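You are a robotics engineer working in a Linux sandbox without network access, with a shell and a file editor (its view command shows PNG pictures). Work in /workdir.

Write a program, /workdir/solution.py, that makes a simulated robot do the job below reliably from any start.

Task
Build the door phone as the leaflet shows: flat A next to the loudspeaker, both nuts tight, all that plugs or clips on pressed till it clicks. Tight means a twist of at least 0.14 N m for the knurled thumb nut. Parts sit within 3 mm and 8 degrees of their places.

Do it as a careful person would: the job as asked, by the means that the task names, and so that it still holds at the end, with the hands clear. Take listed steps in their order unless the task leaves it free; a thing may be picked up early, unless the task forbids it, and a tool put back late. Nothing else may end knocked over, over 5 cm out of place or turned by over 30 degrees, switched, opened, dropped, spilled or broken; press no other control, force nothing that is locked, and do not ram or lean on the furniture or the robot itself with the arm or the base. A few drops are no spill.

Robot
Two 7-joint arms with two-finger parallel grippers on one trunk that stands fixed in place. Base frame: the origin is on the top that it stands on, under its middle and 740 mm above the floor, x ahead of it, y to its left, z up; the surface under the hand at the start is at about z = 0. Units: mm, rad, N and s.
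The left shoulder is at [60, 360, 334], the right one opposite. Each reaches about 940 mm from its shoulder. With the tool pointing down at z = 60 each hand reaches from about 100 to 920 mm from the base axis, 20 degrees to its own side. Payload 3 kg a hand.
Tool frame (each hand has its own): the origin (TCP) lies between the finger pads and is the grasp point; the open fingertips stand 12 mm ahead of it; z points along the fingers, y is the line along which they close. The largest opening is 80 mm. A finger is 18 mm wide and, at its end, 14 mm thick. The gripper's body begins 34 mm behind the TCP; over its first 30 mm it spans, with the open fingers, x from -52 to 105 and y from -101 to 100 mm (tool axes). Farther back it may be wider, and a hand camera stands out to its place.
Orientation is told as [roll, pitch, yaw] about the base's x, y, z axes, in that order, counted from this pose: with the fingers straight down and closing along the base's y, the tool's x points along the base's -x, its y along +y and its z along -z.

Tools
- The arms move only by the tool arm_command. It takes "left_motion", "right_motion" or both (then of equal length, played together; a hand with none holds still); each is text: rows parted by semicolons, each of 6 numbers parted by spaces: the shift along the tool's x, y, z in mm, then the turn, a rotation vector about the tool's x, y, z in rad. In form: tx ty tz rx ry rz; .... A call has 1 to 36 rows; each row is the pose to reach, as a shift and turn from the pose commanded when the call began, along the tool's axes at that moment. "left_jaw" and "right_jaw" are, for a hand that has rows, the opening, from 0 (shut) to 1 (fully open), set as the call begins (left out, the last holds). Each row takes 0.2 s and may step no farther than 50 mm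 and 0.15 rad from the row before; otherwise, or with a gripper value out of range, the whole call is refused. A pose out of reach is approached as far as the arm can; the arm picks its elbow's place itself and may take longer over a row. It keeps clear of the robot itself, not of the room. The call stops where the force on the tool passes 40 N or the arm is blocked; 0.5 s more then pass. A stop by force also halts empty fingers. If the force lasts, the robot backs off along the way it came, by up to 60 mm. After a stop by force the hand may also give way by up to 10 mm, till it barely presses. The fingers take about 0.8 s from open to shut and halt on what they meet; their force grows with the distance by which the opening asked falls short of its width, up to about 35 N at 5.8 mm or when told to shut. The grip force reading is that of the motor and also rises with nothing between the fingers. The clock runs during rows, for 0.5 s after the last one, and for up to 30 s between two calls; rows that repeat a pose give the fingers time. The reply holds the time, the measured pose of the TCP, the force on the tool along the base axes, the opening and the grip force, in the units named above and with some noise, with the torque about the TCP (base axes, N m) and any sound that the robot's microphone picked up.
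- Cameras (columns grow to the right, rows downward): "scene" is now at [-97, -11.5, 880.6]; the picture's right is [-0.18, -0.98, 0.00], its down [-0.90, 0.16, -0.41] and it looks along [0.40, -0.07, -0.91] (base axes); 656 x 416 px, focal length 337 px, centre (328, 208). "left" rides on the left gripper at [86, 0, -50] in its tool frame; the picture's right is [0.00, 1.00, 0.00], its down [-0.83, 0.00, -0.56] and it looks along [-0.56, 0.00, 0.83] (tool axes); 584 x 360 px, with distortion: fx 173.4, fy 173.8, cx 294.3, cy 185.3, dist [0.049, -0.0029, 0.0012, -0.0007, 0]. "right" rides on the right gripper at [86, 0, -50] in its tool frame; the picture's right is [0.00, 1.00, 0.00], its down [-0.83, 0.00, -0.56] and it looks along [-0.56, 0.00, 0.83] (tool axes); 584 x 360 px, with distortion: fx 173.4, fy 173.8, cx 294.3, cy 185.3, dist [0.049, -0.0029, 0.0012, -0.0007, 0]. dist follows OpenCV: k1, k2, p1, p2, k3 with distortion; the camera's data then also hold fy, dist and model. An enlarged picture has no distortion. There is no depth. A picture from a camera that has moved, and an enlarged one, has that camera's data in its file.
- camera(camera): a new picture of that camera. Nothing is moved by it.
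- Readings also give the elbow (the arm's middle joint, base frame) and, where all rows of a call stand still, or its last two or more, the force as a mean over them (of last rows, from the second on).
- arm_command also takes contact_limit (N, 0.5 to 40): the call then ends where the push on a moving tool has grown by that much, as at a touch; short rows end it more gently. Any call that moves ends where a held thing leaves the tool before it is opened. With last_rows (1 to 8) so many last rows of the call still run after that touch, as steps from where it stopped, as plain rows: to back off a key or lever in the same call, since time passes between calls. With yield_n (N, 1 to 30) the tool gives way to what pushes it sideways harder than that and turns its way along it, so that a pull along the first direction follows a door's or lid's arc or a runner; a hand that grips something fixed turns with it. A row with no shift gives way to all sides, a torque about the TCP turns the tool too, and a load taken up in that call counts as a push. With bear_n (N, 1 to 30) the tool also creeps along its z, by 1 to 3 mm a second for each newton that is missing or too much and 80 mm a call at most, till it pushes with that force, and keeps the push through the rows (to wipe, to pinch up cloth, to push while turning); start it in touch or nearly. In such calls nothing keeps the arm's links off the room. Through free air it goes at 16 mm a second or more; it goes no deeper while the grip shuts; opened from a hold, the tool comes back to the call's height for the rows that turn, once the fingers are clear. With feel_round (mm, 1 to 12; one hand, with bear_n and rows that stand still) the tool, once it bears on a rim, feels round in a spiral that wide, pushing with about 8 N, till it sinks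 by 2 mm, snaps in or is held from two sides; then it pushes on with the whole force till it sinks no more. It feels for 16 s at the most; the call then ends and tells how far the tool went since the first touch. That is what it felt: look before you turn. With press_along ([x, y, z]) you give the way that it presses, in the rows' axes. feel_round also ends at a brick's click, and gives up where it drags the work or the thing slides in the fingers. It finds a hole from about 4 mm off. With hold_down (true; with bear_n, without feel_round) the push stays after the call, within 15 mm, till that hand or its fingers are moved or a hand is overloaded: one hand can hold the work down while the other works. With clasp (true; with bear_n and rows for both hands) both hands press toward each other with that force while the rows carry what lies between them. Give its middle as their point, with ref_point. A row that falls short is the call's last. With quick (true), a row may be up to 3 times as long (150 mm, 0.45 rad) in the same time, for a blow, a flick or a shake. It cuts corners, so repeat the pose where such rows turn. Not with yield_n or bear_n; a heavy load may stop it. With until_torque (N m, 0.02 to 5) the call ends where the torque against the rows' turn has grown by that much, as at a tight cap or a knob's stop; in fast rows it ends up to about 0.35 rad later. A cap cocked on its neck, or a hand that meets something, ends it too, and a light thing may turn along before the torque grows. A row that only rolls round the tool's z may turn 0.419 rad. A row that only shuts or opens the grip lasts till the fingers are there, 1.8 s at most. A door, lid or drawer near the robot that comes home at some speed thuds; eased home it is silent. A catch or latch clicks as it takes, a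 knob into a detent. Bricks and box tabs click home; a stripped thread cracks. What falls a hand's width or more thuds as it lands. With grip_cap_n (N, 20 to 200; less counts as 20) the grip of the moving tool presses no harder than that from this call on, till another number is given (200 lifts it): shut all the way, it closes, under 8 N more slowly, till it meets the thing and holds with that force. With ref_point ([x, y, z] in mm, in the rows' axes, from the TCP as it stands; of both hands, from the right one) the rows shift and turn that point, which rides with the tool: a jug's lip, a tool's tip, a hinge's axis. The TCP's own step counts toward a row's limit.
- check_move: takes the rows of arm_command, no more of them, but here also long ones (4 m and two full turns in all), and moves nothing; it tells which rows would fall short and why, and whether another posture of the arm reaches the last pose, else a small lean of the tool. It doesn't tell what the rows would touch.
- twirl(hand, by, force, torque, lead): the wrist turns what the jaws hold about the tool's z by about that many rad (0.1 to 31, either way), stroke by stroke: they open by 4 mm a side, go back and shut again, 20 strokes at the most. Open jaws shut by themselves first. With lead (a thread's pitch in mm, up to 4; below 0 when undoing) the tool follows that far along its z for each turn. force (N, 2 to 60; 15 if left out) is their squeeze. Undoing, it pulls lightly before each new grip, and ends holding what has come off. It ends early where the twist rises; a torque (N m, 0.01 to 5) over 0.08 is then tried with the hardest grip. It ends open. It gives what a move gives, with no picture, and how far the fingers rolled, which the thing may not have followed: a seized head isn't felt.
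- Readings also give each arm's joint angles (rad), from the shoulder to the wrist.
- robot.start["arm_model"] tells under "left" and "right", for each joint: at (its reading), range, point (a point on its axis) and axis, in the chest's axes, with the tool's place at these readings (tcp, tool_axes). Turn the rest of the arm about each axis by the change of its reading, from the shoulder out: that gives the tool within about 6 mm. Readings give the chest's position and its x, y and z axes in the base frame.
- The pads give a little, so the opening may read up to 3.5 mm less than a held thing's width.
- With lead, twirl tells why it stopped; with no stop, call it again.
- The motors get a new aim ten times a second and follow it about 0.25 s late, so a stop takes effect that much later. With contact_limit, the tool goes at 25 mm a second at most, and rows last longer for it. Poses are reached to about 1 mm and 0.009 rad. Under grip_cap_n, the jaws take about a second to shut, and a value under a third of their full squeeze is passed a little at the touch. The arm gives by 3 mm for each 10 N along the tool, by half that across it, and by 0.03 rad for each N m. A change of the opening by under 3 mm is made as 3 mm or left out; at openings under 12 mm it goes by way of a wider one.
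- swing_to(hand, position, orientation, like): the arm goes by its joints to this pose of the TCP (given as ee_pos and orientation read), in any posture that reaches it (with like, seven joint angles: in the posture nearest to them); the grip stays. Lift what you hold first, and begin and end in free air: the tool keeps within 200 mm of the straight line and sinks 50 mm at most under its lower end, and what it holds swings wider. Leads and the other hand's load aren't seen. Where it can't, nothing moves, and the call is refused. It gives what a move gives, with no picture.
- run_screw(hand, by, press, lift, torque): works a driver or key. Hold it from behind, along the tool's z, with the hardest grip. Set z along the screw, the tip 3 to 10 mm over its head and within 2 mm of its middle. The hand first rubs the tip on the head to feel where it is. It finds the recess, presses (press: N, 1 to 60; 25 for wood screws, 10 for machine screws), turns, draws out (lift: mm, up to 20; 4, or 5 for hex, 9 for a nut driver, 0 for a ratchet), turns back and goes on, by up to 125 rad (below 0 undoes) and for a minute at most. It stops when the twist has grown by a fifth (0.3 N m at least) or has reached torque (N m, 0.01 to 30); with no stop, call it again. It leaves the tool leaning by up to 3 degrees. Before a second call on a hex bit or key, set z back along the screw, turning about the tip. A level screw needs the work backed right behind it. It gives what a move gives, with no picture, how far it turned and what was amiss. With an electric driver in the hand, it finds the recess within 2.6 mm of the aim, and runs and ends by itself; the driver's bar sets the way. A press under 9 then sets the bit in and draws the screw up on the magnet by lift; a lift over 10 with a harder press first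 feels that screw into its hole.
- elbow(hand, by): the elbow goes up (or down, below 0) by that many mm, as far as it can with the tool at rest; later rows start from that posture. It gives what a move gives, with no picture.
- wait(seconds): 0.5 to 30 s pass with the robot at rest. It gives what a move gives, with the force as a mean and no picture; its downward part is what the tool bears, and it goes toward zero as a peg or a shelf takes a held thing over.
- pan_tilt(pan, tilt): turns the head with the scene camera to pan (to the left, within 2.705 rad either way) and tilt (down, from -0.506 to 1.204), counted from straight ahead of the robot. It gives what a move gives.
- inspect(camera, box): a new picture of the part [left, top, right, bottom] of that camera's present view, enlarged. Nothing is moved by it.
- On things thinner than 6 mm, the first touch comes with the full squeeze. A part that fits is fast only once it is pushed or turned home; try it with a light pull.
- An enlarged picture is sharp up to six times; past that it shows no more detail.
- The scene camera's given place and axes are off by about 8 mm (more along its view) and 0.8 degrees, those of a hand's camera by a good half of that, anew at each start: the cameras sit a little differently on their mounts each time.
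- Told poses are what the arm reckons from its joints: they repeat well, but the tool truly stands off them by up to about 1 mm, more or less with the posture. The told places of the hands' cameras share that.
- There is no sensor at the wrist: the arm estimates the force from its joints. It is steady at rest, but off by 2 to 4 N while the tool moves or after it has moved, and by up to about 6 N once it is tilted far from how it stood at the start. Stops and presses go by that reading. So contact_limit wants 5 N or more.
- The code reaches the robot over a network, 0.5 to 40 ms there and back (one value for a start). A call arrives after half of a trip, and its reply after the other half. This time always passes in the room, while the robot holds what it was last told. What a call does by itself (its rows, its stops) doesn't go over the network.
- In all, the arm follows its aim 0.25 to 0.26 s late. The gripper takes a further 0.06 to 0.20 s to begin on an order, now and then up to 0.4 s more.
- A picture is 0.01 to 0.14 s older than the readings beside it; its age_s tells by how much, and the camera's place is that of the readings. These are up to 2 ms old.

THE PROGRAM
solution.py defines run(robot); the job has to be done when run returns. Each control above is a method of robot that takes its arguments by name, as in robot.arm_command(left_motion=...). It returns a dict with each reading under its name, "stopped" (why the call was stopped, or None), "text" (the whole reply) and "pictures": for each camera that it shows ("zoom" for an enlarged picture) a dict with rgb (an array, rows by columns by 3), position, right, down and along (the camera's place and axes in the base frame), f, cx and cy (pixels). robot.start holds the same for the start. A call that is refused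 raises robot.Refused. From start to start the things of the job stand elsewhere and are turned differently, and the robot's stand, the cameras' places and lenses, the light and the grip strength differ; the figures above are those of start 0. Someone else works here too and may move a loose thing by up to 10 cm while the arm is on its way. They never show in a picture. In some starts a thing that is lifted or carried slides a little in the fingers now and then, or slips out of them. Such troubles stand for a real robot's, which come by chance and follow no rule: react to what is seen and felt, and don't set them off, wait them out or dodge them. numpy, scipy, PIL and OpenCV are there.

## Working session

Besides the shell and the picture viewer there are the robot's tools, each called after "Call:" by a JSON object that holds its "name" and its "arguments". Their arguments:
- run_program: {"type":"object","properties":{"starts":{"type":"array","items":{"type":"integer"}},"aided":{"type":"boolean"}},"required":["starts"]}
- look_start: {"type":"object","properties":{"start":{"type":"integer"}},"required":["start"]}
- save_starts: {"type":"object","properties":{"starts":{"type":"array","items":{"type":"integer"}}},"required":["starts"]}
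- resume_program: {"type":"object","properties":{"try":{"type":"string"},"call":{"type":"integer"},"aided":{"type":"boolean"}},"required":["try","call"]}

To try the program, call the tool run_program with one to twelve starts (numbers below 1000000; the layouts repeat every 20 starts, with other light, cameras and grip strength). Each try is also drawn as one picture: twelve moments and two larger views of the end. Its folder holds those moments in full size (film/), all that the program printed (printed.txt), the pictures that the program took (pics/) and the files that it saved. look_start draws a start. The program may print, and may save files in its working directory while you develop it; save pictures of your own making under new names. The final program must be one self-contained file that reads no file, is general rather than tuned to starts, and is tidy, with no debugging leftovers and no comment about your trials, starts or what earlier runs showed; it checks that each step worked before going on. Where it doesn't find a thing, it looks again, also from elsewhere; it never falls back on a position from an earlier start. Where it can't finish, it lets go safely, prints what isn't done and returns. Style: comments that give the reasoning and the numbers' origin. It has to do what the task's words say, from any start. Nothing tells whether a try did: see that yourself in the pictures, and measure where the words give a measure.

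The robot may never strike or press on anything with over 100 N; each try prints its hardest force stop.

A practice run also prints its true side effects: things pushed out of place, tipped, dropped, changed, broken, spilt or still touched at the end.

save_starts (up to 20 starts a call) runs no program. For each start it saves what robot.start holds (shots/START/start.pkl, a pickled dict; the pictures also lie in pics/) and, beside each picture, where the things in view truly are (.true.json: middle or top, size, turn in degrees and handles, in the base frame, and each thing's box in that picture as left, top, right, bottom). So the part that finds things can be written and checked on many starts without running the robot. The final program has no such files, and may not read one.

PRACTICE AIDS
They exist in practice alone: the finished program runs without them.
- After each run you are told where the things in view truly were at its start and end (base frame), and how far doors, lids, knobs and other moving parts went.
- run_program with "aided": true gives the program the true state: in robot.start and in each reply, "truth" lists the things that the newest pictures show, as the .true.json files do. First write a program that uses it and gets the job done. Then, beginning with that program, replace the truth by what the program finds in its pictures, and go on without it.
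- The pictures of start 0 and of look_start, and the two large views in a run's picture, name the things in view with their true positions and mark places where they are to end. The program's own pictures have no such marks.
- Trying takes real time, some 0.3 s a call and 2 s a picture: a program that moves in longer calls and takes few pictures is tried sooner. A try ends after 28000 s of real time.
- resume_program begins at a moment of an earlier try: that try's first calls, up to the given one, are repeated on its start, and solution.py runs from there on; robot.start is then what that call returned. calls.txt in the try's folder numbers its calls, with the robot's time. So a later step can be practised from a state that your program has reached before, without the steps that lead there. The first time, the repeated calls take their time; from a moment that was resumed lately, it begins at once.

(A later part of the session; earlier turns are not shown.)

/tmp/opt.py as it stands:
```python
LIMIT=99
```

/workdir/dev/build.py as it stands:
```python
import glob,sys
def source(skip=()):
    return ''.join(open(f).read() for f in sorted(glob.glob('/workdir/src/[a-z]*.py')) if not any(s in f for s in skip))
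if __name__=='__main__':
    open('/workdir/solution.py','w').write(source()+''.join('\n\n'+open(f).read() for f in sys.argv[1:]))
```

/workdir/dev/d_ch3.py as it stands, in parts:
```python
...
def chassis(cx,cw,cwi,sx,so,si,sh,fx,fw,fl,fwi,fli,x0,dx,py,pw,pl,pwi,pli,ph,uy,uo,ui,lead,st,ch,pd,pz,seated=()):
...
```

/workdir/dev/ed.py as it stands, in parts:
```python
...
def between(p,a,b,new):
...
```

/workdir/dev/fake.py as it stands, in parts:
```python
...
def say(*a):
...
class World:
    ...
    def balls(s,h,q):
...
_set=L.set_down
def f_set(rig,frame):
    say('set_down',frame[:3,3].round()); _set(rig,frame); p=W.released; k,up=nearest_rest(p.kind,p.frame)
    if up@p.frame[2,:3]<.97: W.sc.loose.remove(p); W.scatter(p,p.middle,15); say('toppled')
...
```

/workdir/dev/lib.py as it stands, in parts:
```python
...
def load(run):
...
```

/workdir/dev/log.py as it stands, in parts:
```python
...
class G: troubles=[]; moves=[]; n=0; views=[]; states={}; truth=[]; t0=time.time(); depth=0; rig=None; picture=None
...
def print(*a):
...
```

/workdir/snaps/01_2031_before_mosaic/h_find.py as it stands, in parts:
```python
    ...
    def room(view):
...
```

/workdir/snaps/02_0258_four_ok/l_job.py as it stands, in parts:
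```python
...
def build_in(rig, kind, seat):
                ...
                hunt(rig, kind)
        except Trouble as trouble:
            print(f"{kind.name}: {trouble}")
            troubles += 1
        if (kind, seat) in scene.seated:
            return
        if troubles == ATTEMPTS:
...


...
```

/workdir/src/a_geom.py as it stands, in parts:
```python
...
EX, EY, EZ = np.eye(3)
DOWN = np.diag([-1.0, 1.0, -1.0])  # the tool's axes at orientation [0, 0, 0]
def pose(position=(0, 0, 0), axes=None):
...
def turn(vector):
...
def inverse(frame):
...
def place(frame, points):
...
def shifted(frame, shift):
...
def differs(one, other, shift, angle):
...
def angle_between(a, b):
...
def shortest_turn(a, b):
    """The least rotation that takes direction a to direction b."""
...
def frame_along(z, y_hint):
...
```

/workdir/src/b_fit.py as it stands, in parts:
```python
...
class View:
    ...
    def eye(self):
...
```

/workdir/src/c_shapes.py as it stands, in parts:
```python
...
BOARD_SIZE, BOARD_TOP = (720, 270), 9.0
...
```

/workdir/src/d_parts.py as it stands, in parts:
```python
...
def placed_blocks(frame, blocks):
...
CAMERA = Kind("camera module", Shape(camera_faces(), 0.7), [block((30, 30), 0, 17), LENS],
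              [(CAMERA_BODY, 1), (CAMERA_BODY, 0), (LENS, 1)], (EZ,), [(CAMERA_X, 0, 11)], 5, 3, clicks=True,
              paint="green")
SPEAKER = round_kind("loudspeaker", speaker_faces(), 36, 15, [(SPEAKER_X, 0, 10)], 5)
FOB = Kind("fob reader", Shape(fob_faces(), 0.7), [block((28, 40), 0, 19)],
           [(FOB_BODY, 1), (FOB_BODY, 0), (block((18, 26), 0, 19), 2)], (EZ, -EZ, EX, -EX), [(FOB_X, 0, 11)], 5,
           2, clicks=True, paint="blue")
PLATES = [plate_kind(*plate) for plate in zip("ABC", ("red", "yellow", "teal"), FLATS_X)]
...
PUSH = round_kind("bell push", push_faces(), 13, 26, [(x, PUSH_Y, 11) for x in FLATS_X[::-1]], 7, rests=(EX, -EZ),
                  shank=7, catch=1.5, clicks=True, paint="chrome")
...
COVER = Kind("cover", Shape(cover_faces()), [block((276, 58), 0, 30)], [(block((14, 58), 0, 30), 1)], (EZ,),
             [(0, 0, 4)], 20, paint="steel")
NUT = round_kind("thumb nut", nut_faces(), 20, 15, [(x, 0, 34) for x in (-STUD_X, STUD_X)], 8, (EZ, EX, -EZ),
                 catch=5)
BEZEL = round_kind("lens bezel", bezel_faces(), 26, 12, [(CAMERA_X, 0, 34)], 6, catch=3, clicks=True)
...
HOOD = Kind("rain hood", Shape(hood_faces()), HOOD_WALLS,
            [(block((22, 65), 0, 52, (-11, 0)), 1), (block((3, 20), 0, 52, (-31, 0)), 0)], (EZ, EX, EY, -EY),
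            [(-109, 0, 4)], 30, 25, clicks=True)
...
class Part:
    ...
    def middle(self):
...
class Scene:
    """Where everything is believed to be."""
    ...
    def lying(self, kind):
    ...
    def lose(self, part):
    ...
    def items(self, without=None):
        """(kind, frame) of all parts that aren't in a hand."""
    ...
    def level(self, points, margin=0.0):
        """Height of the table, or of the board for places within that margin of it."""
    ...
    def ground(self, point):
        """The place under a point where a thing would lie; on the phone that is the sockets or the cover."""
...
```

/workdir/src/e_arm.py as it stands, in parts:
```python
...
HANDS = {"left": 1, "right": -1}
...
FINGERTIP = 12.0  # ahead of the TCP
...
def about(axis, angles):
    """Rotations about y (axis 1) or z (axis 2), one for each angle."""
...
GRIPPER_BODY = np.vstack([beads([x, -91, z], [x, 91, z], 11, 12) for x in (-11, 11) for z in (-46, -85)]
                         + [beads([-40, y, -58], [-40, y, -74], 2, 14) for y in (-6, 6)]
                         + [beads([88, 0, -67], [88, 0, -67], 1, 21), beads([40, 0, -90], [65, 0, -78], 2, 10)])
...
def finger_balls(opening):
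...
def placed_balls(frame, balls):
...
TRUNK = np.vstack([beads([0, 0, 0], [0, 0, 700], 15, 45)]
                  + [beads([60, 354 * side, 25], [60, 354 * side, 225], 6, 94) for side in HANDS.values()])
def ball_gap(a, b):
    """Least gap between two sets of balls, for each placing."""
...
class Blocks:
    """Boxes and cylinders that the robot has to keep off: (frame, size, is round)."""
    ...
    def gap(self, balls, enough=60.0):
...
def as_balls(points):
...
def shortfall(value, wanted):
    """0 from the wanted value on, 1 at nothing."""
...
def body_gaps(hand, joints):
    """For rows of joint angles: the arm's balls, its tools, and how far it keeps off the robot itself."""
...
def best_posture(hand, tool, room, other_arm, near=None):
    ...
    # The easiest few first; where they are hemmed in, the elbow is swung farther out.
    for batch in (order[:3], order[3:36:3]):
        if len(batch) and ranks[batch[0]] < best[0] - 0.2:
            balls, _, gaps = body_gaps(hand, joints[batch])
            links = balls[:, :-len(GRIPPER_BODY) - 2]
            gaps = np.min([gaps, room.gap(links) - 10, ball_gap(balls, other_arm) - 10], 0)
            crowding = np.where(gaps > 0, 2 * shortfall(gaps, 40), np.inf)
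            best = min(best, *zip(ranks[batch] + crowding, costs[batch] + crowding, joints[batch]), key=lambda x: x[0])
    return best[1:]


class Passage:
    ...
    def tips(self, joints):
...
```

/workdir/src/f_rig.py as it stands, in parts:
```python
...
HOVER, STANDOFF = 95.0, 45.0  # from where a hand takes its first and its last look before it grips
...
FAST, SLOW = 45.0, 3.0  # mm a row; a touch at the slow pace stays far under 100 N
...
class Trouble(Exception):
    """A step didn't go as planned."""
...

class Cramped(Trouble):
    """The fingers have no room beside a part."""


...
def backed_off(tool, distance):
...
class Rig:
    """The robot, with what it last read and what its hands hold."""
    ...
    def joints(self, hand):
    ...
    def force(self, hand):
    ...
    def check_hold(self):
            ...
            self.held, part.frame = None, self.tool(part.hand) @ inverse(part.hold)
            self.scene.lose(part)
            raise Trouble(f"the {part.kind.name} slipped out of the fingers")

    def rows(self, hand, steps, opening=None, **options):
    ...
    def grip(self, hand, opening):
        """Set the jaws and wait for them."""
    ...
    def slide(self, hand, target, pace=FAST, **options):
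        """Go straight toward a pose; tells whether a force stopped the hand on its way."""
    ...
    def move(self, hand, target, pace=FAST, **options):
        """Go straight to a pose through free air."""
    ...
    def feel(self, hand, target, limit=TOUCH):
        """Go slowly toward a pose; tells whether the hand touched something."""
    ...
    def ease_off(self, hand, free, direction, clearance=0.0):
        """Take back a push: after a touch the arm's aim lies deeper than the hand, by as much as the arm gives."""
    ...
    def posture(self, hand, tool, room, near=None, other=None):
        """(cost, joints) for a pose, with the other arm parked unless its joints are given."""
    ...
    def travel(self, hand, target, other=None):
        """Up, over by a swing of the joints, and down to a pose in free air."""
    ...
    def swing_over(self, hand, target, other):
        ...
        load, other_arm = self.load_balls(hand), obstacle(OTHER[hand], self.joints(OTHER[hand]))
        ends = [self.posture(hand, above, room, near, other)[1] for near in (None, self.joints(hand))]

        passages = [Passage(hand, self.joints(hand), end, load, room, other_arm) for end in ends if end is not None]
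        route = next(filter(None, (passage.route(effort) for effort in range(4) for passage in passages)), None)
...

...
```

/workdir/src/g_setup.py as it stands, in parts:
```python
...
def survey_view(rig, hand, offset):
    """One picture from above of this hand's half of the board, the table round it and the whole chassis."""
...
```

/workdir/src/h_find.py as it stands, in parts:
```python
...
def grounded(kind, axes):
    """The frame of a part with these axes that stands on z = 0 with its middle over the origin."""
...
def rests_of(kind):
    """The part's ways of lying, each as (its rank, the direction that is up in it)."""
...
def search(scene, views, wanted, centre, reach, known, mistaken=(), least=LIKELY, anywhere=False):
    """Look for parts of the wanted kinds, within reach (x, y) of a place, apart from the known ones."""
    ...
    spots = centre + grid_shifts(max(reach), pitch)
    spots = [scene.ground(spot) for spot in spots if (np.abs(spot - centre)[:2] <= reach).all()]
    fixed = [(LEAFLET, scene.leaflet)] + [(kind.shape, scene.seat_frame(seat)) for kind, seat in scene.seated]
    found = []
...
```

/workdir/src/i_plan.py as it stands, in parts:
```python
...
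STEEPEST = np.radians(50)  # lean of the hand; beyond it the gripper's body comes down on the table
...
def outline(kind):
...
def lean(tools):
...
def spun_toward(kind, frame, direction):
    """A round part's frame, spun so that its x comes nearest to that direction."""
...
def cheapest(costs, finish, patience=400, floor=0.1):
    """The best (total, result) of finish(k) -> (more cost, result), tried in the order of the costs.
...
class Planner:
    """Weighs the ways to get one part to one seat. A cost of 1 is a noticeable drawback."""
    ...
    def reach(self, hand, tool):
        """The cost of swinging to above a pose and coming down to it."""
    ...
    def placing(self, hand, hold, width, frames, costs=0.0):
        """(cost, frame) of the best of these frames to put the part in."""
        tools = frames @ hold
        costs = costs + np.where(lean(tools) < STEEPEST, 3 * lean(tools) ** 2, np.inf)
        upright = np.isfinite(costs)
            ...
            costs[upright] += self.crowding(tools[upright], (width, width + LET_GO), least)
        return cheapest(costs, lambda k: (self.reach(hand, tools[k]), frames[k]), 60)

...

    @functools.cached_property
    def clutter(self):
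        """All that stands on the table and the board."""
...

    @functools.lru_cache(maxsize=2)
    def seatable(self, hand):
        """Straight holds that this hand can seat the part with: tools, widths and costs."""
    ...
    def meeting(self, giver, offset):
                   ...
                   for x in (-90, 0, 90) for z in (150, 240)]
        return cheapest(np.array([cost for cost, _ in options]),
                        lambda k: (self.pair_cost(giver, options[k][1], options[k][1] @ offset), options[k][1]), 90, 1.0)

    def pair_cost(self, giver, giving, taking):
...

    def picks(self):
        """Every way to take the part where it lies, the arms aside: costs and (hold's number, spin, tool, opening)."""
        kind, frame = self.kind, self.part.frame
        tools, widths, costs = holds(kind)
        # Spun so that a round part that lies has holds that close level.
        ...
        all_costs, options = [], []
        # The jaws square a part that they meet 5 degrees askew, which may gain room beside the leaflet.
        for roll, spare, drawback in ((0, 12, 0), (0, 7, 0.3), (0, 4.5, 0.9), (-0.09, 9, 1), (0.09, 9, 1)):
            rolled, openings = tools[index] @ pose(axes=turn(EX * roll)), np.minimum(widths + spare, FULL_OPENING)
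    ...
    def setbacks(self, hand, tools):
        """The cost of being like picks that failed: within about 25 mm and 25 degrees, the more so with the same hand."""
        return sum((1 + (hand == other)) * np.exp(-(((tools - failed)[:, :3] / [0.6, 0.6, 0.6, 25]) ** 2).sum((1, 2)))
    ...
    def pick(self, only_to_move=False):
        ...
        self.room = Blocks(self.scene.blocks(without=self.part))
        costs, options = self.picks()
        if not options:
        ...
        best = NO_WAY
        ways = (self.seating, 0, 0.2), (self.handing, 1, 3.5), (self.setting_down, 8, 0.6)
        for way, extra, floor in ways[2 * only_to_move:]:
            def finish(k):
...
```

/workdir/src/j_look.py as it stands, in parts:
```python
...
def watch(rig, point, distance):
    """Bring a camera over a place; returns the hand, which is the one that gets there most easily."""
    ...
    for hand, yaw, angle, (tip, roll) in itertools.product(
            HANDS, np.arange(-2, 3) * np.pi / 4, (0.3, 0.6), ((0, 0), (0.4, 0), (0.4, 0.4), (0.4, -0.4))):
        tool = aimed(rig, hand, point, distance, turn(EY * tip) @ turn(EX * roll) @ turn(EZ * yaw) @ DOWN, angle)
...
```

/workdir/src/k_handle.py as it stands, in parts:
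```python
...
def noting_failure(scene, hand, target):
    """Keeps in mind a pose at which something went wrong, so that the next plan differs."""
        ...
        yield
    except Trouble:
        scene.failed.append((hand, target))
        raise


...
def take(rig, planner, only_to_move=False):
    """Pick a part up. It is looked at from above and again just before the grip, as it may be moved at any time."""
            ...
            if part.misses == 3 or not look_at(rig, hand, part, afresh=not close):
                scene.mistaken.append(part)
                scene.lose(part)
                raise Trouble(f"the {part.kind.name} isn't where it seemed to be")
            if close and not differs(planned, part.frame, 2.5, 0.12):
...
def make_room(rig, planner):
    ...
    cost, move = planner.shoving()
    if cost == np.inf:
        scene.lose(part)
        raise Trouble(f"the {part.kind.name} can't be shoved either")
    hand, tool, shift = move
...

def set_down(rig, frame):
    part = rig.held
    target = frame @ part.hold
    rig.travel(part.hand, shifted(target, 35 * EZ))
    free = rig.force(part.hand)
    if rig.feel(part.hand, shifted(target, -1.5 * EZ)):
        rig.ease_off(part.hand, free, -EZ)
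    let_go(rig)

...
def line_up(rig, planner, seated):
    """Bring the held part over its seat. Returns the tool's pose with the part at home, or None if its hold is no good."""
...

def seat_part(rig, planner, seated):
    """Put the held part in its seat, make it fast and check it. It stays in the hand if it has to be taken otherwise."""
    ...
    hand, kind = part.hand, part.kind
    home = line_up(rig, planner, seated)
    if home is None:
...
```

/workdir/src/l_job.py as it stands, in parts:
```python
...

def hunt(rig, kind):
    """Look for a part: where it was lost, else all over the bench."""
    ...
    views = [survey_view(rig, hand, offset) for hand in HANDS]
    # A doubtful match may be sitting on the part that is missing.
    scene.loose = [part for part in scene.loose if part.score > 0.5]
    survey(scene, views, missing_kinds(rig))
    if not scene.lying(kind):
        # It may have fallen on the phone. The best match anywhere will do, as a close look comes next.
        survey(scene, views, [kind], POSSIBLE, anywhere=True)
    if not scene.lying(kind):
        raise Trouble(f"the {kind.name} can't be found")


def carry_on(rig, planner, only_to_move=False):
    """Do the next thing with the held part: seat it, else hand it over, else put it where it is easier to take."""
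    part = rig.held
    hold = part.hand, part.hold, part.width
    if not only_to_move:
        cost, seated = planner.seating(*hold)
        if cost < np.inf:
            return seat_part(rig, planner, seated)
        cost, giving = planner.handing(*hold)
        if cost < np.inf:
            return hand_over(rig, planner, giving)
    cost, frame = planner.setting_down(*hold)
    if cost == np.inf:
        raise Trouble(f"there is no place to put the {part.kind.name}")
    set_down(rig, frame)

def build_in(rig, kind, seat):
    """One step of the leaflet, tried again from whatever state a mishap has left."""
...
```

```bash
cd /workdir && bash dev/e.sh <<'EOF'
# soft margin to the robot itself, more postures
sub('src/e_arm.py',('''    for batch in (order[:3], order[3:36:3]):''','''    for batch in (order[:3], order[3:36:3], order[36::6]):'''),
('''            balls, _, gaps = body_gaps(hand, joints[batch])
            links = balls[:, :-len(GRIPPER_BODY) - 2]
            gaps = np.min([gaps, room.gap(links) - 10, ball_gap(balls, other_arm) - 10], 0)
            crowding = np.where(gaps > 0, 2 * shortfall(gaps, 40), np.inf)
''','''            balls, _, own = body_gaps(hand, joints[batch])
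            gaps = np.minimum(room.gap(balls[:, :-len(GRIPPER_BODY) - 2]), ball_gap(balls, other_arm)) - 10
            # The controller's own margin is known to 10 mm only, and to try it does no harm.
            crowding = 2 * shortfall(np.minimum(gaps, own), 40) + (own < 0) * (12 - own)
            crowding[(gaps < 0) | (own < -8)] = np.inf
'''))
sub('src/f_rig.py',('''class Cramped(Trouble):''','''class Slipped(Trouble):
    """A part has fallen out of the fingers."""


class Cramped(Trouble):'''),('''raise Trouble(f"the {part.kind.name} slipped''','''raise Slipped(f"the {part.kind.name} slipped'''),
('''        ends = [self.posture(hand, above, room, near, other)[1] for near in (None, self.joints(hand))]

''','''        ends = [self.posture(hand, above, room, near, other)[1] for near in (None, self.joints(hand))]
'''))
sub('src/k_handle.py',('''    except Trouble:
        scene.failed.append((hand, target))
        raise
''','''    except Trouble as trouble:
        if not isinstance(trouble, Slipped):
            scene.failed.append((hand, target))
        raise
'''),
('''def set_down(rig, frame):
    part = rig.held
    target = frame @ part.hold
    rig.travel(part.hand, shifted(target, 35 * EZ))
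    free = rig.force(part.hand)
    if rig.feel(part.hand, shifted(target, -1.5 * EZ)):
        rig.ease_off(part.hand, free, -EZ)
''','''def set_down(rig, planner, target):
    hand = planner.part.hand
    rig.travel(hand, shifted(target, 35 * EZ))
    free = rig.force(hand)
    if rig.feel(hand, shifted(target, -1.5 * EZ)):
        rig.ease_off(hand, free, -EZ)
'''),
('''def seat_part(rig, planner, seated):''','''def seat_part(rig, planner, target):'''),
('''    home = line_up(rig, planner, seated)''','''    home = line_up(rig, planner, target @ inverse(part.hold))'''),
('''    if cost == np.inf:
        return
    taker, shape''','''    if cost == np.inf:
        raise Trouble(f"the other hand can't get at the {part.kind.name} as it is held")
    taker, shape'''),
('''        scene.lose(part)
        raise Trouble(f"the {part.kind.name} can't be shoved either")''','''        scene.mistaken.append(part)
        scene.lose(part)
        raise Trouble(f"the {part.kind.name} can't be shoved either")'''))
between('src/l_job.py','def carry_on(','def build_in(','''def carry_on(rig, planner, only_to_move=False):
    """Do the next thing with the held part: seat it, else hand it over, else put it where it is easier to take."""
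    part = rig.held
    ways = ((planner.seating, seat_part), (planner.handing, hand_over),
            (planner.setting_down, set_down), (planner.standing_up, set_down))
    for plan, act in ways[2 * only_to_move:]:
        cost, target = plan(part.hand, part.hold, part.width)
        if cost < np.inf:
            with noting_failure(rig.scene, part.hand, target):
                return act(rig, planner, target)
    raise Trouble(f"there is no place to put the {part.kind.name}")


''')
between('src/l_job.py','def hunt(','    # A doubtful match','''def look_round(rig, spot):
    """Search 130 mm round a place, if a camera can get over it."""
    scene = rig.scene
    with contextlib.suppress(Trouble):
        view = rig.view(watch(rig, spot, 300), spot, 140)
        scene.loose += search(scene, [view], missing_kinds(rig), spot, (130, 130), scene.loose, scene.mistaken)


def hunt(rig, kind):
    """Look for a part: where it was lost, then all over the bench, then on the rest of the table."""
    scene = rig.scene
    last, scene.lost_at = scene.lost_at, None
    if last is not None:
        look_round(rig, scene.ground(last))
    if scene.lying(kind):
        return
    offset = next(scene.standpoints)
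    views = [survey_view(rig, hand, offset) for hand in HANDS]
''')
sub('src/l_job.py',('''    survey(scene, views, missing_kinds(rig))
    if not scene.lying(kind):
        # It may''','''    survey(scene, views, missing_kinds(rig))
    # What falls may bounce 200 mm and more: to between or beside the arms' columns, or past the leaflet.
    outskirts = [np.array([50, y, 0]) for y in (120, -120, 200, -200, 570, -570)]
    outskirts += [place(scene.leaflet, [x, 130, 0]) for x in (-350, 350)]
    for spot in sorted(outskirts, key=lambda spot: 0 if last is None else np.linalg.norm(spot - last)):
        if not scene.lying(kind):
            look_round(rig, spot)
    if not scene.lying(kind):
        # It may'''))
sub('src/h_find.py',('''    spots = [scene.ground(spot) for spot in spots if (np.abs(spot - centre)[:2] <= reach).all()]
''','''    # The robot's own feet are left out: their bolts could pass for parts.
    spots = [scene.ground(spot) for spot in spots
             if (np.abs(spot - centre)[:2] <= reach).all() and ball_gap(as_balls([spot]), TRUNK) > 5]
'''))
sub('src/j_look.py',('''((0, 0), (0.4, 0), (0.4, 0.4), (0.4, -0.4))''','''((0, 0), *itertools.product((0.4, 0.8), (0, 0.4, -0.4)))'''))
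# planner
sub('src/i_plan.py',('''        """(cost, frame) of the best of these frames to put the part in."""
        tools = frames @ hold
        costs = costs + np.where''','''        """(cost, the tool's pose) for the best of these frames to put the part in."""
        tools = frames @ hold
        costs = costs + self.setbacks(hand, tools) + np.where'''),
('''(self.reach(hand, tools[k]), frames[k]), 60)''','''(self.reach(hand, tools[k]), tools[k]), 60)'''),
('''        return cheapest(np.array([cost for cost, _ in options]),
                        lambda k: (self.pair_cost(giver, options[k][1], options[k][1] @ offset), options[k][1]), 90, 1.0)''',
'''        costs, tools = map(np.array, zip(*options))
        return cheapest(costs + self.setbacks(giver, tools),
                        lambda k: (self.pair_cost(giver, tools[k], tools[k] @ offset), tools[k]), 90, 1.0)'''),
('''    def picks(self):
        """Every way to take the part where it lies, the arms aside: costs and (hold's number, spin, tool, opening)."""
        kind, frame = self.kind, self.part.frame
''','''    def picks(self, frame):
        """Every way to take the part if it lies so, the arms aside: costs and (hold's number, spin, tool, opening)."""
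        kind = self.kind
'''),
('costs, options = self.picks()','costs, options = self.picks(self.part.frame)'),
('''        # The jaws square a part that they meet 5 degrees askew, which may gain room beside the leaflet.
        for roll, spare, drawback in ((0, 12, 0), (0, 7, 0.3), (0, 4.5, 0.9), (-0.09, 9, 1), (0.09, 9, 1)):''',
'''        # The jaws square a part that they meet up to 10 degrees askew, which may gain room beside the leaflet.
        askew = [(side * roll, 9, drawback) for roll, drawback in ((0.09, 1), (0.17, 4)) for side in (-1, 1)]
        for roll, spare, drawback in [(0, 12, 0), (0, 7, 0.3), (0, 4.5, 0.9)] + askew:'''),
('''"""The cost of being like picks that failed:''','''"""The cost of being like poses that failed:'''),
('''        ways = (self.seating, 0, 0.2), (self.handing, 1, 3.5), (self.setting_down, 8, 0.6)
''','''        ways = (self.seating, 0, 0.2), (self.handing, 1, 3.5), (self.setting_down, 8, 0.6), (self.standing_up, 30, 0.6)
'''))
between('src/i_plan.py','''    @functools.cached_property
    def free_places''','''    @functools.lru_cache(maxsize=2)
    def seatable''','''    def places(self, up):
        """Frames in which the part is on the board with that direction up, and costs for little room and odd turns."""
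        frames, costs = [], []
        for yaw in np.arange(8) * np.pi / 4:
            flat = grounded(self.kind, turn(EZ * yaw) @ shortest_turn(up, EZ))
            # Best is the turn that it has in the phone; a part that lies is best taken with its top away from the robot.
            askew = angle_between(flat[:3, 1 if up[2] else 2], EY)
            for x, y in itertools.product(np.arange(-300, 301, 30), (-62, 30, 70, 100, 130)):
                frames.append(self.scene.chassis @ shifted(flat, [x, y, 0]))
                costs.append(0.6 * askew + abs(x) / 400)
        frames = np.array(frames)
        outlines = placed_balls(frames, outline(self.kind))
        gaps = self.clutter.gap(outlines)
        free = self.scene.level(outlines[..., :3]).all(1) & (gaps > 6)
        # Where it lies now it has just proved awkward.
        stays = np.linalg.norm(frames[:, :2, 3] - self.part.frame[:2, 3], axis=1) < 40
        return frames[free], (costs + 3 * shortfall(gaps, 45) + stays)[free]

    @functools.cached_property
    def free_places(self):
        """The places in which the part would lie still; its usual way of lying is preferred."""
        found = [(self.places(up), 3 * (number > 0)) for number, up in rests_of(self.kind)]
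        return (np.concatenate([frames for (frames, _), _ in found]),
                np.concatenate([costs + odd for (_, costs), odd in found]))

    def setting_down(self, hand, hold, width):
        frames, costs = self.free_places
        frames = frames @ inverse(spun_toward(self.kind, np.eye(4), -hold[:3, 2]))
        best = np.argsort(costs + 3 * lean(frames @ hold) ** 2 + 99 * (lean(frames @ hold) > STEEPEST))[:150]
        return self.placing(hand, hold, width, frames[best], costs[best])

    def standing_up(self, hand, hold, width):
        """The last resort: the part is put on the board as it hangs in an upright hand, though it may then fall over."""
        frames, costs = self.places(-hold[:3, 2])
        frames[:, 2, 3] += np.maximum(BOARD_TOP + FINGERTIP + 3 - (frames @ hold)[:, 2, 3], 0)
        return self.placing(hand, hold, width, frames, costs)

    @remembered
    def awkwardness(self, frame):
        """The cost of taking the part if it lay there; 10 if it can't be taken."""
        costs, options = self.picks(frame)
        tools = [frame @ spin @ tool for _, spin, tool, _ in options]
        return min(10, *(cheapest(costs, lambda k: (self.reach(hand, tools[k]), None), 300)[0] for hand in HANDS))

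    def shoves(self, way):
        """Poses with the shut fingers just behind the part, to push it that way: costs and tools."""
        part, costs, tools = self.part, [], []
        own = Blocks(placed_blocks(part.frame, self.kind.blocks))
        low, high = np.percentile(place(part.frame, self.kind.shape.corners)[:, 2], [0, 100])
        ray = part.middle - np.outer(np.arange(150), way)
        rim = ray[np.flatnonzero(own.gaps(as_balls(ray)) < 1).max(initial=0)]
        tilts = [0 * EZ] + [turn(EZ * k * np.pi / 2) @ way * angle for k in range(4) for angle in (0.25, 0.5, 0.8)]
        # The lower it is pushed, the less it tips.
        heights = [height for height in (3, 8, 13) if height < high - low - 8] + [high - low - 5]
        for tilt, k in itertools.product(tilts, range(4)):
            axes = turn(tilt) @ turn(EZ * k * np.pi / 2) @ frame_along(-EZ, way)
            for back, height in itertools.product(np.arange(10, 25, 2), heights):
                tools.append(pose(np.r_[(rim - back * way)[:2], low + height] - FINGERTIP * axes[:, 2], axes))
                costs.append(height / 12 + np.linalg.norm(tilt))
        costs, tools = np.array(costs), np.array(tools)
        gaps = own.gap(placed_balls(tools, finger_balls(0)), 6)
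        good = (gaps > 1.5) & (gaps < 4.5) & (own.gap(placed_balls(tools, GRIPPER_BODY), 6) > 5)
        return costs[good], tools[good]

    def shoving(self):
        """(cost, (hand, tool, shift)) for sliding the part to a roomier place with the shut fingers."""
        part, all_costs, moves = self.part, [], []
        points = placed_balls(part.frame, outline(self.kind))
        for way in about(2, np.arange(16) * np.pi / 8) @ EX:
            costs, tools = self.shoves(way)
            for shift in np.outer((25, 50, 80), way):
                # Lifted by 3 mm, the part is clear of what it lies on. Nearer a column, it would be out of all reach.
                path = points + as_balls(np.outer([0.3, 0.6, 1], shift) + 3 * EZ)[:, None]
                to_trunk = ball_gap(np.array([points, *path]), TRUNK)
                if not len(tools) or self.room.gap(path).min() < 0.5 or to_trunk.min() < min(to_trunk[0] - 2, 60):
                    break
                costs = costs + sum(self.crowding(tools + pose(share * shift) - np.eye(4), (0,)) for share in (0, 0.5, 1)) / 3
                costs, tools = costs[np.isfinite(costs)], tools[np.isfinite(costs)]
                ending = (3 * shortfall(self.clutter.gap(path[-1]), 45) + 3 * shortfall(to_trunk[-1], 100)
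                          + np.linalg.norm(part.middle + shift - self.scene.chassis[:3, 3]) / 100)
                for hand in HANDS:
                    all_costs += list(costs + ending + self.setbacks(hand, tools))
                    moves += [(hand, tool, shift) for tool in tools]

        def finish(k):
            hand, tool, shift = moves[k]
            cost = max(self.reach(hand, tool), self.reach(hand, shifted(tool, shift)))
            return cost + (self.awkwardness(shifted(part.frame, shift)) if cost < np.inf else 0), moves[k]

        return cheapest(np.array(all_costs), finish, len(moves), 1.0)

''')
sub('dev/fake.py',('''def f_set(rig,frame):
    say('set_down',frame[:3,3].round()); _set(rig,frame);''','''def f_set(rig,planner,frame):
    say('set_down',frame[:3,3].round()); _set(rig,planner,frame);'''))
EOF
grep -n "np.arange(-2, 3)" -A3 src/j_look.py; cd dev; export OPENBLAS_NUM_THREADS=1; (python3 fake.py 100 106 0.6 0.3 > /tmp/f1.txt 2>&1 &) ; timeout 560 python3 fake.py 106 112 0.6 0.3 > /tmp/f2.txt 2>&1; cat /tmp/f1.txt /tmp/f2.txt | cut -c1-330
```

```text
149:            HANDS, np.arange(-2, 3) * np.pi / 4, (0.3, 0.6), ((0, 0), *itertools.product((0.4, 0.8), (0, 0.4, -0.4)))):
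150-        tool = aimed(rig, hand, point, distance, turn(EY * tip) @ turn(EX * roll) @ turn(EZ * yaw) @ DOWN, angle)
151-        sight = point - place(tool, rig.camera_mount(hand)[:3, 3])
152-        far = np.linalg.norm(rig.tool(hand)[:3, 3] - tool[:3, 3]) / 500
100/6 bell push ok calls 64 16s [] ['DROP bell push [ 393. -360.  150.] -> [ 287. -329.   22.]'] ["the right hand didn't get to [ 393. -360.   69.]", "the right hand didn't get to [299. -19. 243.]"]
100/9 cover FAIL calls 397 60s [] ['MOVED cover [425. -71.  24.] -> [459.   2.  24.]'] []
100/13 rain hood FAIL calls 153 56s [('rows', np.float64(-1.4)), ('rows', np.float64(-1.2)), ('swing', -25)] ['DROP rain hood [378. 251. 120.] -> [422. 225.  42.]'] ["the left hand didn't get hold of the rain hood", "the left hand didn't get to [464. 224.  81.]", "the left hand didn't get to [465. 225.  81.]", "the right hand di
seed 100 fails 2 calls 942 swings 291 round 1 shoves 36 230s
101/13 rain hood FAIL calls 154 41s [('rows', np.float64(-1.4)), ('rows', np.float64(-1.3)), ('swing', -25)] ['DROP rain hood [451. 286. 279.] -> [492. 379.  42.]'] ["the left hand didn't get hold of the rain hood", "the left hand didn't get to [521. 348.  81.]", "the left hand didn't get to [526. 348.  79.]", "the right hand di
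seed 101 fails 1 calls 488 swings 124 round 0 shoves 0 99s
102/8 bell push ok calls 50 19s [('swing', 3), ('swing', 3)] ['MOVED bell push [466. -80.  22.] -> [444. -84.  22.]'] []
seed 102 fails 0 calls 471 swings 105 round 0 shoves 1 82s
103/5 name plate C ok calls 85 11s [] ['DROP name plate C [ 309. -150.  148.] -> [ 380. -145.   22.]'] ["the left hand didn't get to [ 294. -112.  237.]", "the name plate C didn't go in"]
seed 106 fails 0 calls 418 swings 90 round 0 shoves 0 57s
seed 107 fails 0 calls 467 swings 101 round 0 shoves 3 73s
seed 108 fails 0 calls 443 swings 106 round 0 shoves 1 53s
109/5 name plate C ok calls 17 1s [('rows', np.float64(-2.4))] ['MOVED name plate C [ 305. -111.   22.] -> [ 305. -111.   22.]'] []
seed 109 fails 0 calls 393 swings 80 round 1 shoves 0 66s
110/9 cover FAIL calls 47 0s [('swing', -3), ('rows', np.float64(-6.6)), ('swing', -3)] ['MOVED cover [474.  30.  24.] -> [497. 109.  24.]'] ["the right hand didn't get to [521.  79. 123.]", "the right hand didn't get to [524.  81. 122.]"]
seed 110 fails 1 calls 415 swings 107 round 0 shoves 0 61s
111/1 loudspeaker ok calls 56 13s [] ['DROP loudspeaker [362. 275. 150.] -> [337. 279.  16.]'] ["the loudspeaker didn't go in"]
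111/9 cover FAIL calls 423 56s [] ['MOVED cover [476.  80.  24.] -> [511.  66.  24.]'] []
seed 111 fails 1 calls 822 swings 227 round 0 shoves 36 152s
```

```bash
cd /workdir; cd dev; export OPENBLAS_NUM_THREADS=1; cat /tmp/f1.txt | tail -4 | cut -c1-300; pkill -f fake.py; timeout 100 python3 fake.py 111 112 0.6 0.3 v 9 2>&1 | head -32 | cut -c1-150;  timeout 100 python3 fake.py 110 111 0.6 0.3 v 9 2>&1 | head -14 | cut -c1-150; python3 - <<'EOF'
import pickle,numpy as np
L=pickle.load(open('layouts.pkl','rb'))
for k,l in L.items():
    s=l['state']; c=[p for p in s['loose'] if p['kind']==7]
    print(k,s['chassis'][:2,3].round(),s['leaflet'][:2,3].round(),np.round(np.degrees(np.arctan2(s['leaflet'][1,0],s['leaflet'][0,0]))),c[0]['frame'][:3,3].round(),len(s['loose']))
EOF
```

```text
seed 101 fails 1 calls 488 swings 124 round 0 shoves 0 99s
102/8 bell push ok calls 50 19s [('swing', 3), ('swing', 3)] ['MOVED bell push [466. -80.  22.] -> [444. -84.  22.]'] []
seed 102 fails 0 calls 471 swings 105 round 0 shoves 1 82s
103/5 name plate C ok calls 85 11s [] ['DROP name plate C [ 309. -150.  148.] -> [ 380. -145.   22.]'] ["the left hand didn't get to [ 294. -112.  237.]", "the name plate C didn't go in"]
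   0 ===== cover
   0 take
   1 MOVED cover [476.  80.  24.] -> [511.  66.  24.]
   2 TROUBLE cover: the cover isn't where it seemed to be
   2 hunt
   4 take
   6 make_room [511.  67.  24.]
  13   now [511.  45.  24.]
  13 hunt
  15 take
  17 make_room [512.  46.  24.]
  25   now [511.  69.  24.]
  25 hunt
  27 take
  29 make_room [511.  69.  24.]
  37   now [511.  48.  24.]
  37 hunt
  39 take
  41 make_room [512.  48.  24.]
  48   now [511.  26.  24.]
  48 hunt
  50 take
  52 make_room [511.  26.  24.]
  60   now [511.  50.  24.]
  60 hunt
  62 hunt
  65 take
  67 make_room [511.  49.  24.]
  74   now [511.  28.  24.]
  74 hunt
  76 take
  78 make_room [511.  28.  24.]
   0 ===== cover
   0 take
   1 MOVED cover [474.  30.  24.] -> [497. 109.  24.]
   2 TROUBLE cover: the cover isn't where it seemed to be
   2 hunt
   4 take
   5 KNOCK swing -2.89166259765625
   6 KNOCK rows [-2.89 -6.57] [524.  81. 122.]
   6 TROUBLE cover: the right hand didn't get to [524.  81. 122.]
   6 take
   7 KNOCK swing -2.89166259765625
   8 KNOCK rows [-2.89 -6.57] [524.  81. 122.]
   8 TROUBLE cover: the right hand didn't get to [524.  81. 122.]
   8 take
0 [290. -70.] [483. -70.] -90.0 [425. -71.   9.] 14
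1 [340.  80.] [534.  80.] -90.0 [475.  79.   8.] 14
2 [ 290. -120.] [ 485. -121.] -90.0 [407. -88.   9.] 14
3 [290. -70.] [486. -71.] -90.0 [425. -70.   9.] 14
4 [340. -70.] [535. -57.] -90.0 [476. -70.   9.] 14
5 [340. -20.] [533. -21.] -90.0 [475. -19.   9.] 14
6 [340.  80.] [534.  80.] -90.0 [475.  79.   9.] 14
7 [340.  80.] [533.  80.] -90.0 [476.  80.   8.] 14
8 [340. -70.] [538.  41.] -91.0 [476. -70.   9.] 14
9 [340.  79.] [534.  79.] -90.0 [474.  79.   9.] 14
10 [340.  30.] [533.  30.] -90.0 [474.  30.   9.] 14
11 [340.  80.] [538.  61.] -89.0 [476.  80.   9.] 14
12 [340.  80.] [540.  61.] -90.0 [476.  80.   9.] 14
13 [291.  30.] [484.  30.] -90.0 [421.  64.   9.] 14
14 [339.  30.] [538.  10.] -91.0 [475.  30.   9.] 14
15 [290.  30.] [487.  33.] -90.0 [425.  31.   9.] 14
16 [ 240. -120.] [ 433. -120.] -90.0 [ 375. -121.    9.] 14
17 [340.  80.] [534.  79.] -90.0 [450.  80.   9.] 14
18 [341.  30.] [541.  44.] -90.0 [476.  30.   8.] 14
19 [340.  80.] [533.  80.] -90.0 [474.  80.   9.] 14
```

```bash
cd /workdir && cat dev/mk.sh dev/x_fall.py | head -30; python3 -c "
import pickle; D=pickle.load(open('runs/040_start108/log.pkl','rb')); print(sorted(D['states'])[:3]); s=D['states'][min(D['states'])]
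for p in s['loose']: print(p['kind'],p['frame'][:3,3].round(),p['frame'][2,2].round(2))"
cat > dev/x_drag.py <<'EOF'
def _run(robot):
    rig=Rig(robot,Scene()); sc=rig.scene
    for kind,tilt in ((COVER,0),(CAMERA,0),(PUSH,0),(PLATES[1],0),(NUT,0),(SPEAKER,.7),(FOB,0),(BEZEL,.5),(HOOD,0)):
      try:
        part=sc.lying(kind)[-1]; pl=Planner(rig,part,kind.seats[0]); pts=placed_balls(part.frame,outline(kind)); opts=[]
        P=place(part.frame,kind.shape.points); top=P[:,2].max(); at=np.r_[part.middle[:2],top] if kind is not HOOD else place(part.frame,[-31,0,52])
        for way in about(2,np.arange(8)*np.pi/4)@EX:
            path=pts+as_balls(np.outer([.3,.6,1],35*way)+3*EZ)[:,None]
            if pl.room.gap(path).min()<.5: continue
            for k in range(4):
                axes=turn(turn(EZ*np.pi/2)@way*tilt)@turn(EZ*k*np.pi/2)@DOWN; tool=pose(at-12*axes[:,2],axes)
                tool=shifted(tool,EZ*(top-placed_balls(tool,finger_balls(0))[:,2].min()))
                for hand in HANDS: opts.append((pl.crowding(np.array([tool,shifted(tool,35*way)]),(0,)).sum()+pl.reach(hand,tool)+pl.reach(hand,shifted(tool,35*way))+(way[0] if kind is COVER else 0),hand,tool,way))
        c,hand,tool,way=min(opts,key=lambda o:o[0]); say(kind.name,c,hand,way)
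        if c==np.inf: continue
        rig.travel(hand,backed_off(tool,STANDOFF)); rig.grip(hand,0); rig.view(hand,part.middle,60); t0=[t for t in G.truth if np.linalg.norm(np.array(t['centre'])-part.middle)<12]
        free=rig.force(hand); say('touch',rig.feel(hand,backed_off(tool,-3)),rig.force(hand)-free)
        rig.slide(hand,shifted(rig.tool(hand),35*way),SLOW,bear_n=8); say('dragged',rig.force(hand)-free,(rig.tool(hand)-tool)[:3,3])
        rig.slide(hand,backed_off(rig.tool(hand),STANDOFF+20),12); rig.view(hand,part.middle+20*way,70)
        t1=min([t for t in G.truth if t['name']==t0[0]['name']],key=lambda t:np.linalg.norm(np.array(t['centre'])-part.middle-20*way))
        say('RESULT',kind.name,np.array(t1['centre'])-t0[0]['centre'],'wanted',35*way,'tilt',t0[0]['tilt'],t1['tilt'],'yaw',t0[0]['yaw'],t1['yaw'])
        part.frame=shifted(part.frame,np.array(t1['centre'])-t0[0]['centre'])
      except Exception as e: say('ERR',repr(e))
EOF
```

```text
# mk.sh [LIMIT] [RUN CALL]: build solution.py with the dev wrapper
cd /workdir; echo "LIMIT=${1:-99}" > /tmp/opt.py; [ -n "$2" ] && echo "RESUME=('$2',$3)" >> /tmp/opt.py
python3 dev/build.py /tmp/opt.py dev/log.py $EXTRA && python3 -m pyflakes solution.py 2>/dev/null | head; wc -l solution.py
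_take=take; G.fake=0
def take(rig,planner,only_to_move=False):
    if not only_to_move and planner.kind is PUSH and G.fake<2:
        G.fake+=1
        hand=watch(rig,planner.part.middle,190); look_at(rig,hand,planner.part,True)
        raise Cramped('fake')
    return _take(rig,planner,only_to_move)
_tighten=tighten; _sits=sits_right; G.half=0
def tighten(rig,hand,seat):
    if G.half: return _tighten(rig,hand,seat)
    G.half=1
    lowest = place(rig.scene.seat_frame(seat), [0, 0, 8 + FINGERTIP])
    rig.grip(hand, NUT_SIZE + 2 * LET_GO)
    rig.move(hand, pose(lowest + NUT_RUN * EZ, rig.tool(hand)[:3, :3]), 6)
    rig.call("twirl", hand=hand, by=12, force=30, torque=NUT_TWIST, lead=1)
    rig.slide(hand, backed_off(rig.tool(hand), STANDOFF), 12)
    return False
def sits_right(rig,hand,part,seat):
    r=_sits(rig,hand,part,seat)
    if G.half==1: G.half=2; return False
    return r
[54, 67, 87]
3 [ 354. -328.    9.] 1.0
4 [ 309. -448.    7.] -0.0
5 [ 411. -190.    9.] 1.0
2 [259. 121.   9.] 1.0
1 [319. 119.   7.] 0.99
0 [216. 194.   0.] 1.0
7 [476. -70.   9.] 1.0
9 [ 382. -490.    0.] 1.0
8 [ 413. -327.    9.] 1.0
8 [ 390. -255.    9.] 1.0
10 [416. 166.   9.] 1.0
6 [ 305. -484.    6.] 0.0
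6 [ 427. -377.   15.] -0.0
6 [433. -60.  15.] 0.0
```

```bash
cd /workdir && EXTRA=dev/x_drag.py bash dev/mk.sh 99 040_start108 54
```

```text
2881 solution.py
```

Call:
{"name": "resume_program", "arguments": {"try": "runs/040_start108", "call": 54, "aided": true}}

```text
start 108: the program ran to its end; ended at 197 s after 73 calls; force stops 0; side effects: none; picture: runs/041_start108/film.png
truly, at the start (base frame, mm): round loudspeaker middle [320.0, 120.0, 17.0], turned -90.0 degrees; red name plate middle [354.0, -328.0, 22.0], turned 12.0 degrees; yellow name plate middle [310.0, -460.0, 7.0], turned 97.0 degrees; teal name plate middle [411.0, -189.0, 22.0], turned 47.0 degrees; door phone cover middle [475.0, -70.0, 24.0], turned -90.0 degrees; camera module middle [215.0, 194.0, 15.0], turned -145.0 degrees; fob reader middle [258.0, 121.0, 19.0], turned 20.0 degrees; steel bell push middle [423.0, -51.0, 16.0], turned -113.0 degrees; steel bell push middle [318.0, -486.0, 6.0], turned -99.0 degrees; steel bell push middle [416.0, -383.0, 16.0], turned 101.0 degrees; knurled thumb nut middle [390.0, -255.0, 17.0], turned -4.0 degrees; knurled thumb nut middle [413.0, -327.0, 17.0], turned 125.0 degrees; lens bezel middle [383.0, -490.0, 6.0], turned -19.0 degrees; rain hood middle [415.0, 166.0, 35.0], turned 77.0 degrees; door phone leaflet middle [637.0, 41.0, 133.0], turned -91.0 degrees; green job board middle [390.0, -70.0, 9.0], turned -90.0 degrees
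truly, at the end (base frame, mm): round loudspeaker middle [320.0, 120.0, 17.0], turned -90.0 degrees; red name plate middle [354.0, -328.0, 22.0], turned 12.0 degrees; yellow name plate middle [310.0, -460.0, 7.0], turned 97.0 degrees; teal name plate middle [411.0, -189.0, 22.0], turned 47.0 degrees; door phone cover middle [469.0, -77.0, 24.0], turned -90.0 degrees; camera module middle [216.0, 160.0, 15.0], turned -145.0 degrees; fob reader middle [278.0, 103.0, 19.0], turned 20.0 degrees; steel bell push middle [405.0, -36.0, 15.0], turned -137.0 degrees; rain hood middle [430.0, 180.0, 35.0], turned 78.0 degrees; door phone leaflet middle [637.0, 41.0, 133.0], turned -91.0 degrees; green job board middle [390.0, -70.0, 9.0], turned -90.0 degrees; orange t-shirt middle [461.0, 419.0, 46.0], its own corners (two of the hem, then the upper outer ends) [[505.0, 518.0, 2.0], [485.0, 485.0, 1.0], [421.0, 515.0, 30.0], [436.0, 516.0, 4.0]], the middle of its top edge [439.0, 360.0, 78.0], 12% lying open; door phone chassis middle [340.0, -70.0, 30.0], turned -90.0 degrees
```

```bash
cd /workdir && cut -c1-200 runs/041_start108/log.txt | grep -v "^ *[0-9]* *[0-9]* > arm_c.*TOUCH"
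```

```text
  54   74 cover -0.7067355301614106 left [-0.71 -0.71  0.  ]
  61   87 touch True [ 0.  -0.1  1.8]
  62   90 dragged [2.1 6.2 8.8] [-24.38 -24.63   0.87]
  64   92 RESULT cover [-6. -7.  0.] wanted [-24.75 -24.75   0.  ] tilt 0 0 yaw -90.0 -90.0
  64   92 camera module 0.11737731568305916 right [-0. -1.  0.]
  72  106 touch True [0.9 0.2 1.6]
  73  109 dragged [0.4 2.8 6.9] [  0.2  -33.16   0.1 ]
  75  111 RESULT camera module [  1. -34.   0.] wanted [ -0. -35.   0.] tilt 0 0 yaw -145.0 -145.0
  75  111 bell push 0.000864731561243013 left [-0.71  0.71  0.  ]
  83  126 touch True [0.  0.1 0.4]
  84  128 dragged [ 3.8 -3.7  7.1] [-22.2   21.9    0.02]
  86  130 RESULT bell push [-17.  16.  -1.] wanted [-24.75  24.75   0.  ] tilt 90 90 yaw -136.0 -137.0
  86  130 name plate B inf left [1. 0. 0.]
  86  130 thumb nut 0.00017936485302573953 left [ 0.71 -0.71  0.  ]
  93  141 touch True [0.3 0.  1.7]
  94  144 dragged [-4.1  4.1  8.1] [ 23.85 -25.01   0.58]
  96  146 RESULT thumb nut [ 24. -25.   0.] wanted [ 24.75 -24.75   0.  ] tilt 0 0 yaw -4.0 -4.0
  96  146 ERR ValueError('min() iterable argument is empty')
  96  146 fob reader 0.0002988733140757709 right [ 0.71 -0.71  0.  ]
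 104  161 touch True [-3.8 -2.3  8.7]
 105  164 dragged [-4.6  2.   6.9] [ 23.77 -23.26  -0.01]
 107  165 RESULT fob reader [ 20. -18.   0.] wanted [ 24.75 -24.75   0.  ] tilt 0 0 yaw 20.0 20.0
 107  165 lens bezel 0.02862723700628693 right [1. 0. 0.]
 113  176 touch True [ 1.9  0.6 -0.6]
 114  179 dragged [-8.1  2.8 10.2] [ 25.73  -0.17 -11.78]
 116  181 RESULT lens bezel [-2.  3.  0.] wanted [35.  0.  0.] tilt 0 0 yaw -19.0 -23.0
 116  181 rain hood 0.00012906384245751294 right [0.71 0.71 0.  ]
 124  192 touch True [0.4 1.5 2.2]
 125  195 dragged [-3.6 -3.1  6.8] [23.81 24.87 -0.2 ]
 127  197 RESULT rain hood [15. 14.  0.] wanted [24.75 24.75  0.  ] tilt 0 0 yaw 77.0 78.0
 127  197 end (175s) cpu 1s 126MB
```

```bash
cd /workdir && cat > dev/x_drag.py <<'EOF'
def _run(robot):
    rig=Rig(robot,Scene()); sc=rig.scene; kind=COVER; part=sc.lying(kind)[-1]; hand='left'; sign=-1
    for P,pace,x,opening,tilt in ((8,3,0,0,0),(15,3,0,0,0),(25,3,0,0,0),(15,8,0,0,0),(15,1.2,0,0,0),(15,3,-48,0,0),(15,3,-30,60,0),(15,3,-48,0,.3),(15,3,-48,0,-.3),(10,3,-48,0,.6)):
      try:
        way=EX*sign; at=place(part.frame,[x,0,30])-12*way
        axes=turn(EY*tilt*-sign)@DOWN; tool=pose(at-12*axes[:,2],axes); tool=shifted(tool,EZ*(at[2]-placed_balls(tool,finger_balls(opening))[:,2].min()))
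        if differs(rig.tool(hand),tool,150,.7): rig.travel(hand,shifted(tool,30*EZ))
        rig.move(hand,shifted(tool,12*EZ)); rig.grip(hand,opening); rig.view(hand,part.middle,160); t0=[t for t in G.truth if 'cover' in t['name']]
        free=rig.force(hand); rig.feel(hand,shifted(tool,-3*EZ)); rig.rows(hand,np.zeros((6,6)),bear_n=P,press_along=(-rig.tool(hand)[2,:3]).tolist()); a=rig.tool(hand)
        rig.slide(hand,shifted(rig.tool(hand),20*way),pace,bear_n=P,press_along=(-rig.tool(hand)[2,:3]).tolist()); f=rig.force(hand)-free; b=rig.tool(hand)
        rig.ease_off(hand,free,-EZ); rig.slide(hand,shifted(rig.tool(hand),20*EZ),12); rig.view(hand,part.middle,160)
        t1=[t for t in G.truth if 'cover' in t['name']][0]; d=np.array(t1['centre'])-t0[0]['centre']
        say('RESULT',(P,pace,x,opening,tilt),'F',f,'hand',(b-a)[:3,3],'cover',d,t1['yaw'])
        part.frame=shifted(part.frame,d); sign=-1 if part.middle[0]>462 else 1
      except Exception as e: say('ERR',repr(e))
EOF
EXTRA=dev/x_drag.py bash dev/mk.sh 99 040_start108 54
```

```text
2873 solution.py
```

Call:
{"name": "resume_program", "arguments": {"try": "runs/040_start108", "call": 54, "aided": true}}

```text
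start 108: the program ran to its end; ended at 187 s after 98 calls; force stops 0; side effects: none; picture: runs/042_start108/film.png
truly, at the start (base frame, mm): round loudspeaker middle [320.0, 120.0, 17.0], turned -90.0 degrees; red name plate middle [354.0, -328.0, 22.0], turned 12.0 degrees; yellow name plate middle [310.0, -460.0, 7.0], turned 97.0 degrees; teal name plate middle [411.0, -189.0, 22.0], turned 47.0 degrees; door phone cover middle [475.0, -70.0, 24.0], turned -90.0 degrees; camera module middle [215.0, 194.0, 15.0], turned -145.0 degrees; fob reader middle [258.0, 121.0, 19.0], turned 20.0 degrees; steel bell push middle [423.0, -51.0, 16.0], turned -113.0 degrees; steel bell push middle [318.0, -486.0, 6.0], turned -99.0 degrees; steel bell push middle [416.0, -383.0, 16.0], turned 101.0 degrees; knurled thumb nut middle [390.0, -255.0, 17.0], turned -4.0 degrees; knurled thumb nut middle [413.0, -327.0, 17.0], turned 125.0 degrees; lens bezel middle [383.0, -490.0, 6.0], turned -19.0 degrees; rain hood middle [415.0, 166.0, 35.0], turned 77.0 degrees; door phone leaflet middle [637.0, 41.0, 133.0], turned -91.0 degrees; green job board middle [390.0, -70.0, 9.0], turned -90.0 degrees
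truly, at the end (base frame, mm): round loudspeaker middle [320.0, 120.0, 17.0], turned -90.0 degrees; red name plate middle [354.0, -328.0, 22.0], turned 12.0 degrees; yellow name plate middle [310.0, -460.0, 7.0], turned 97.0 degrees; teal name plate middle [411.0, -189.0, 22.0], turned 47.0 degrees; door phone cover middle [459.0, -74.0, 24.0], turned -91.0 degrees; camera module middle [215.0, 194.0, 15.0], turned -145.0 degrees; fob reader middle [258.0, 121.0, 19.0], turned 20.0 degrees; steel bell push middle [415.0, -58.0, 16.0], turned -137.0 degrees; steel bell push middle [318.0, -486.0, 6.0], turned -99.0 degrees; steel bell push middle [415.0, -382.0, 16.0], turned 116.0 degrees; knurled thumb nut middle [390.0, -255.0, 17.0], turned -4.0 degrees; knurled thumb nut middle [413.0, -327.0, 17.0], turned 125.0 degrees; lens bezel middle [383.0, -490.0, 6.0], turned -19.0 degrees; rain hood middle [415.0, 166.0, 35.0], turned 77.0 degrees; green job board middle [390.0, -70.0, 9.0], turned -90.0 degrees; door phone chassis middle [340.0, -70.0, 30.0], turned -90.0 degrees
```

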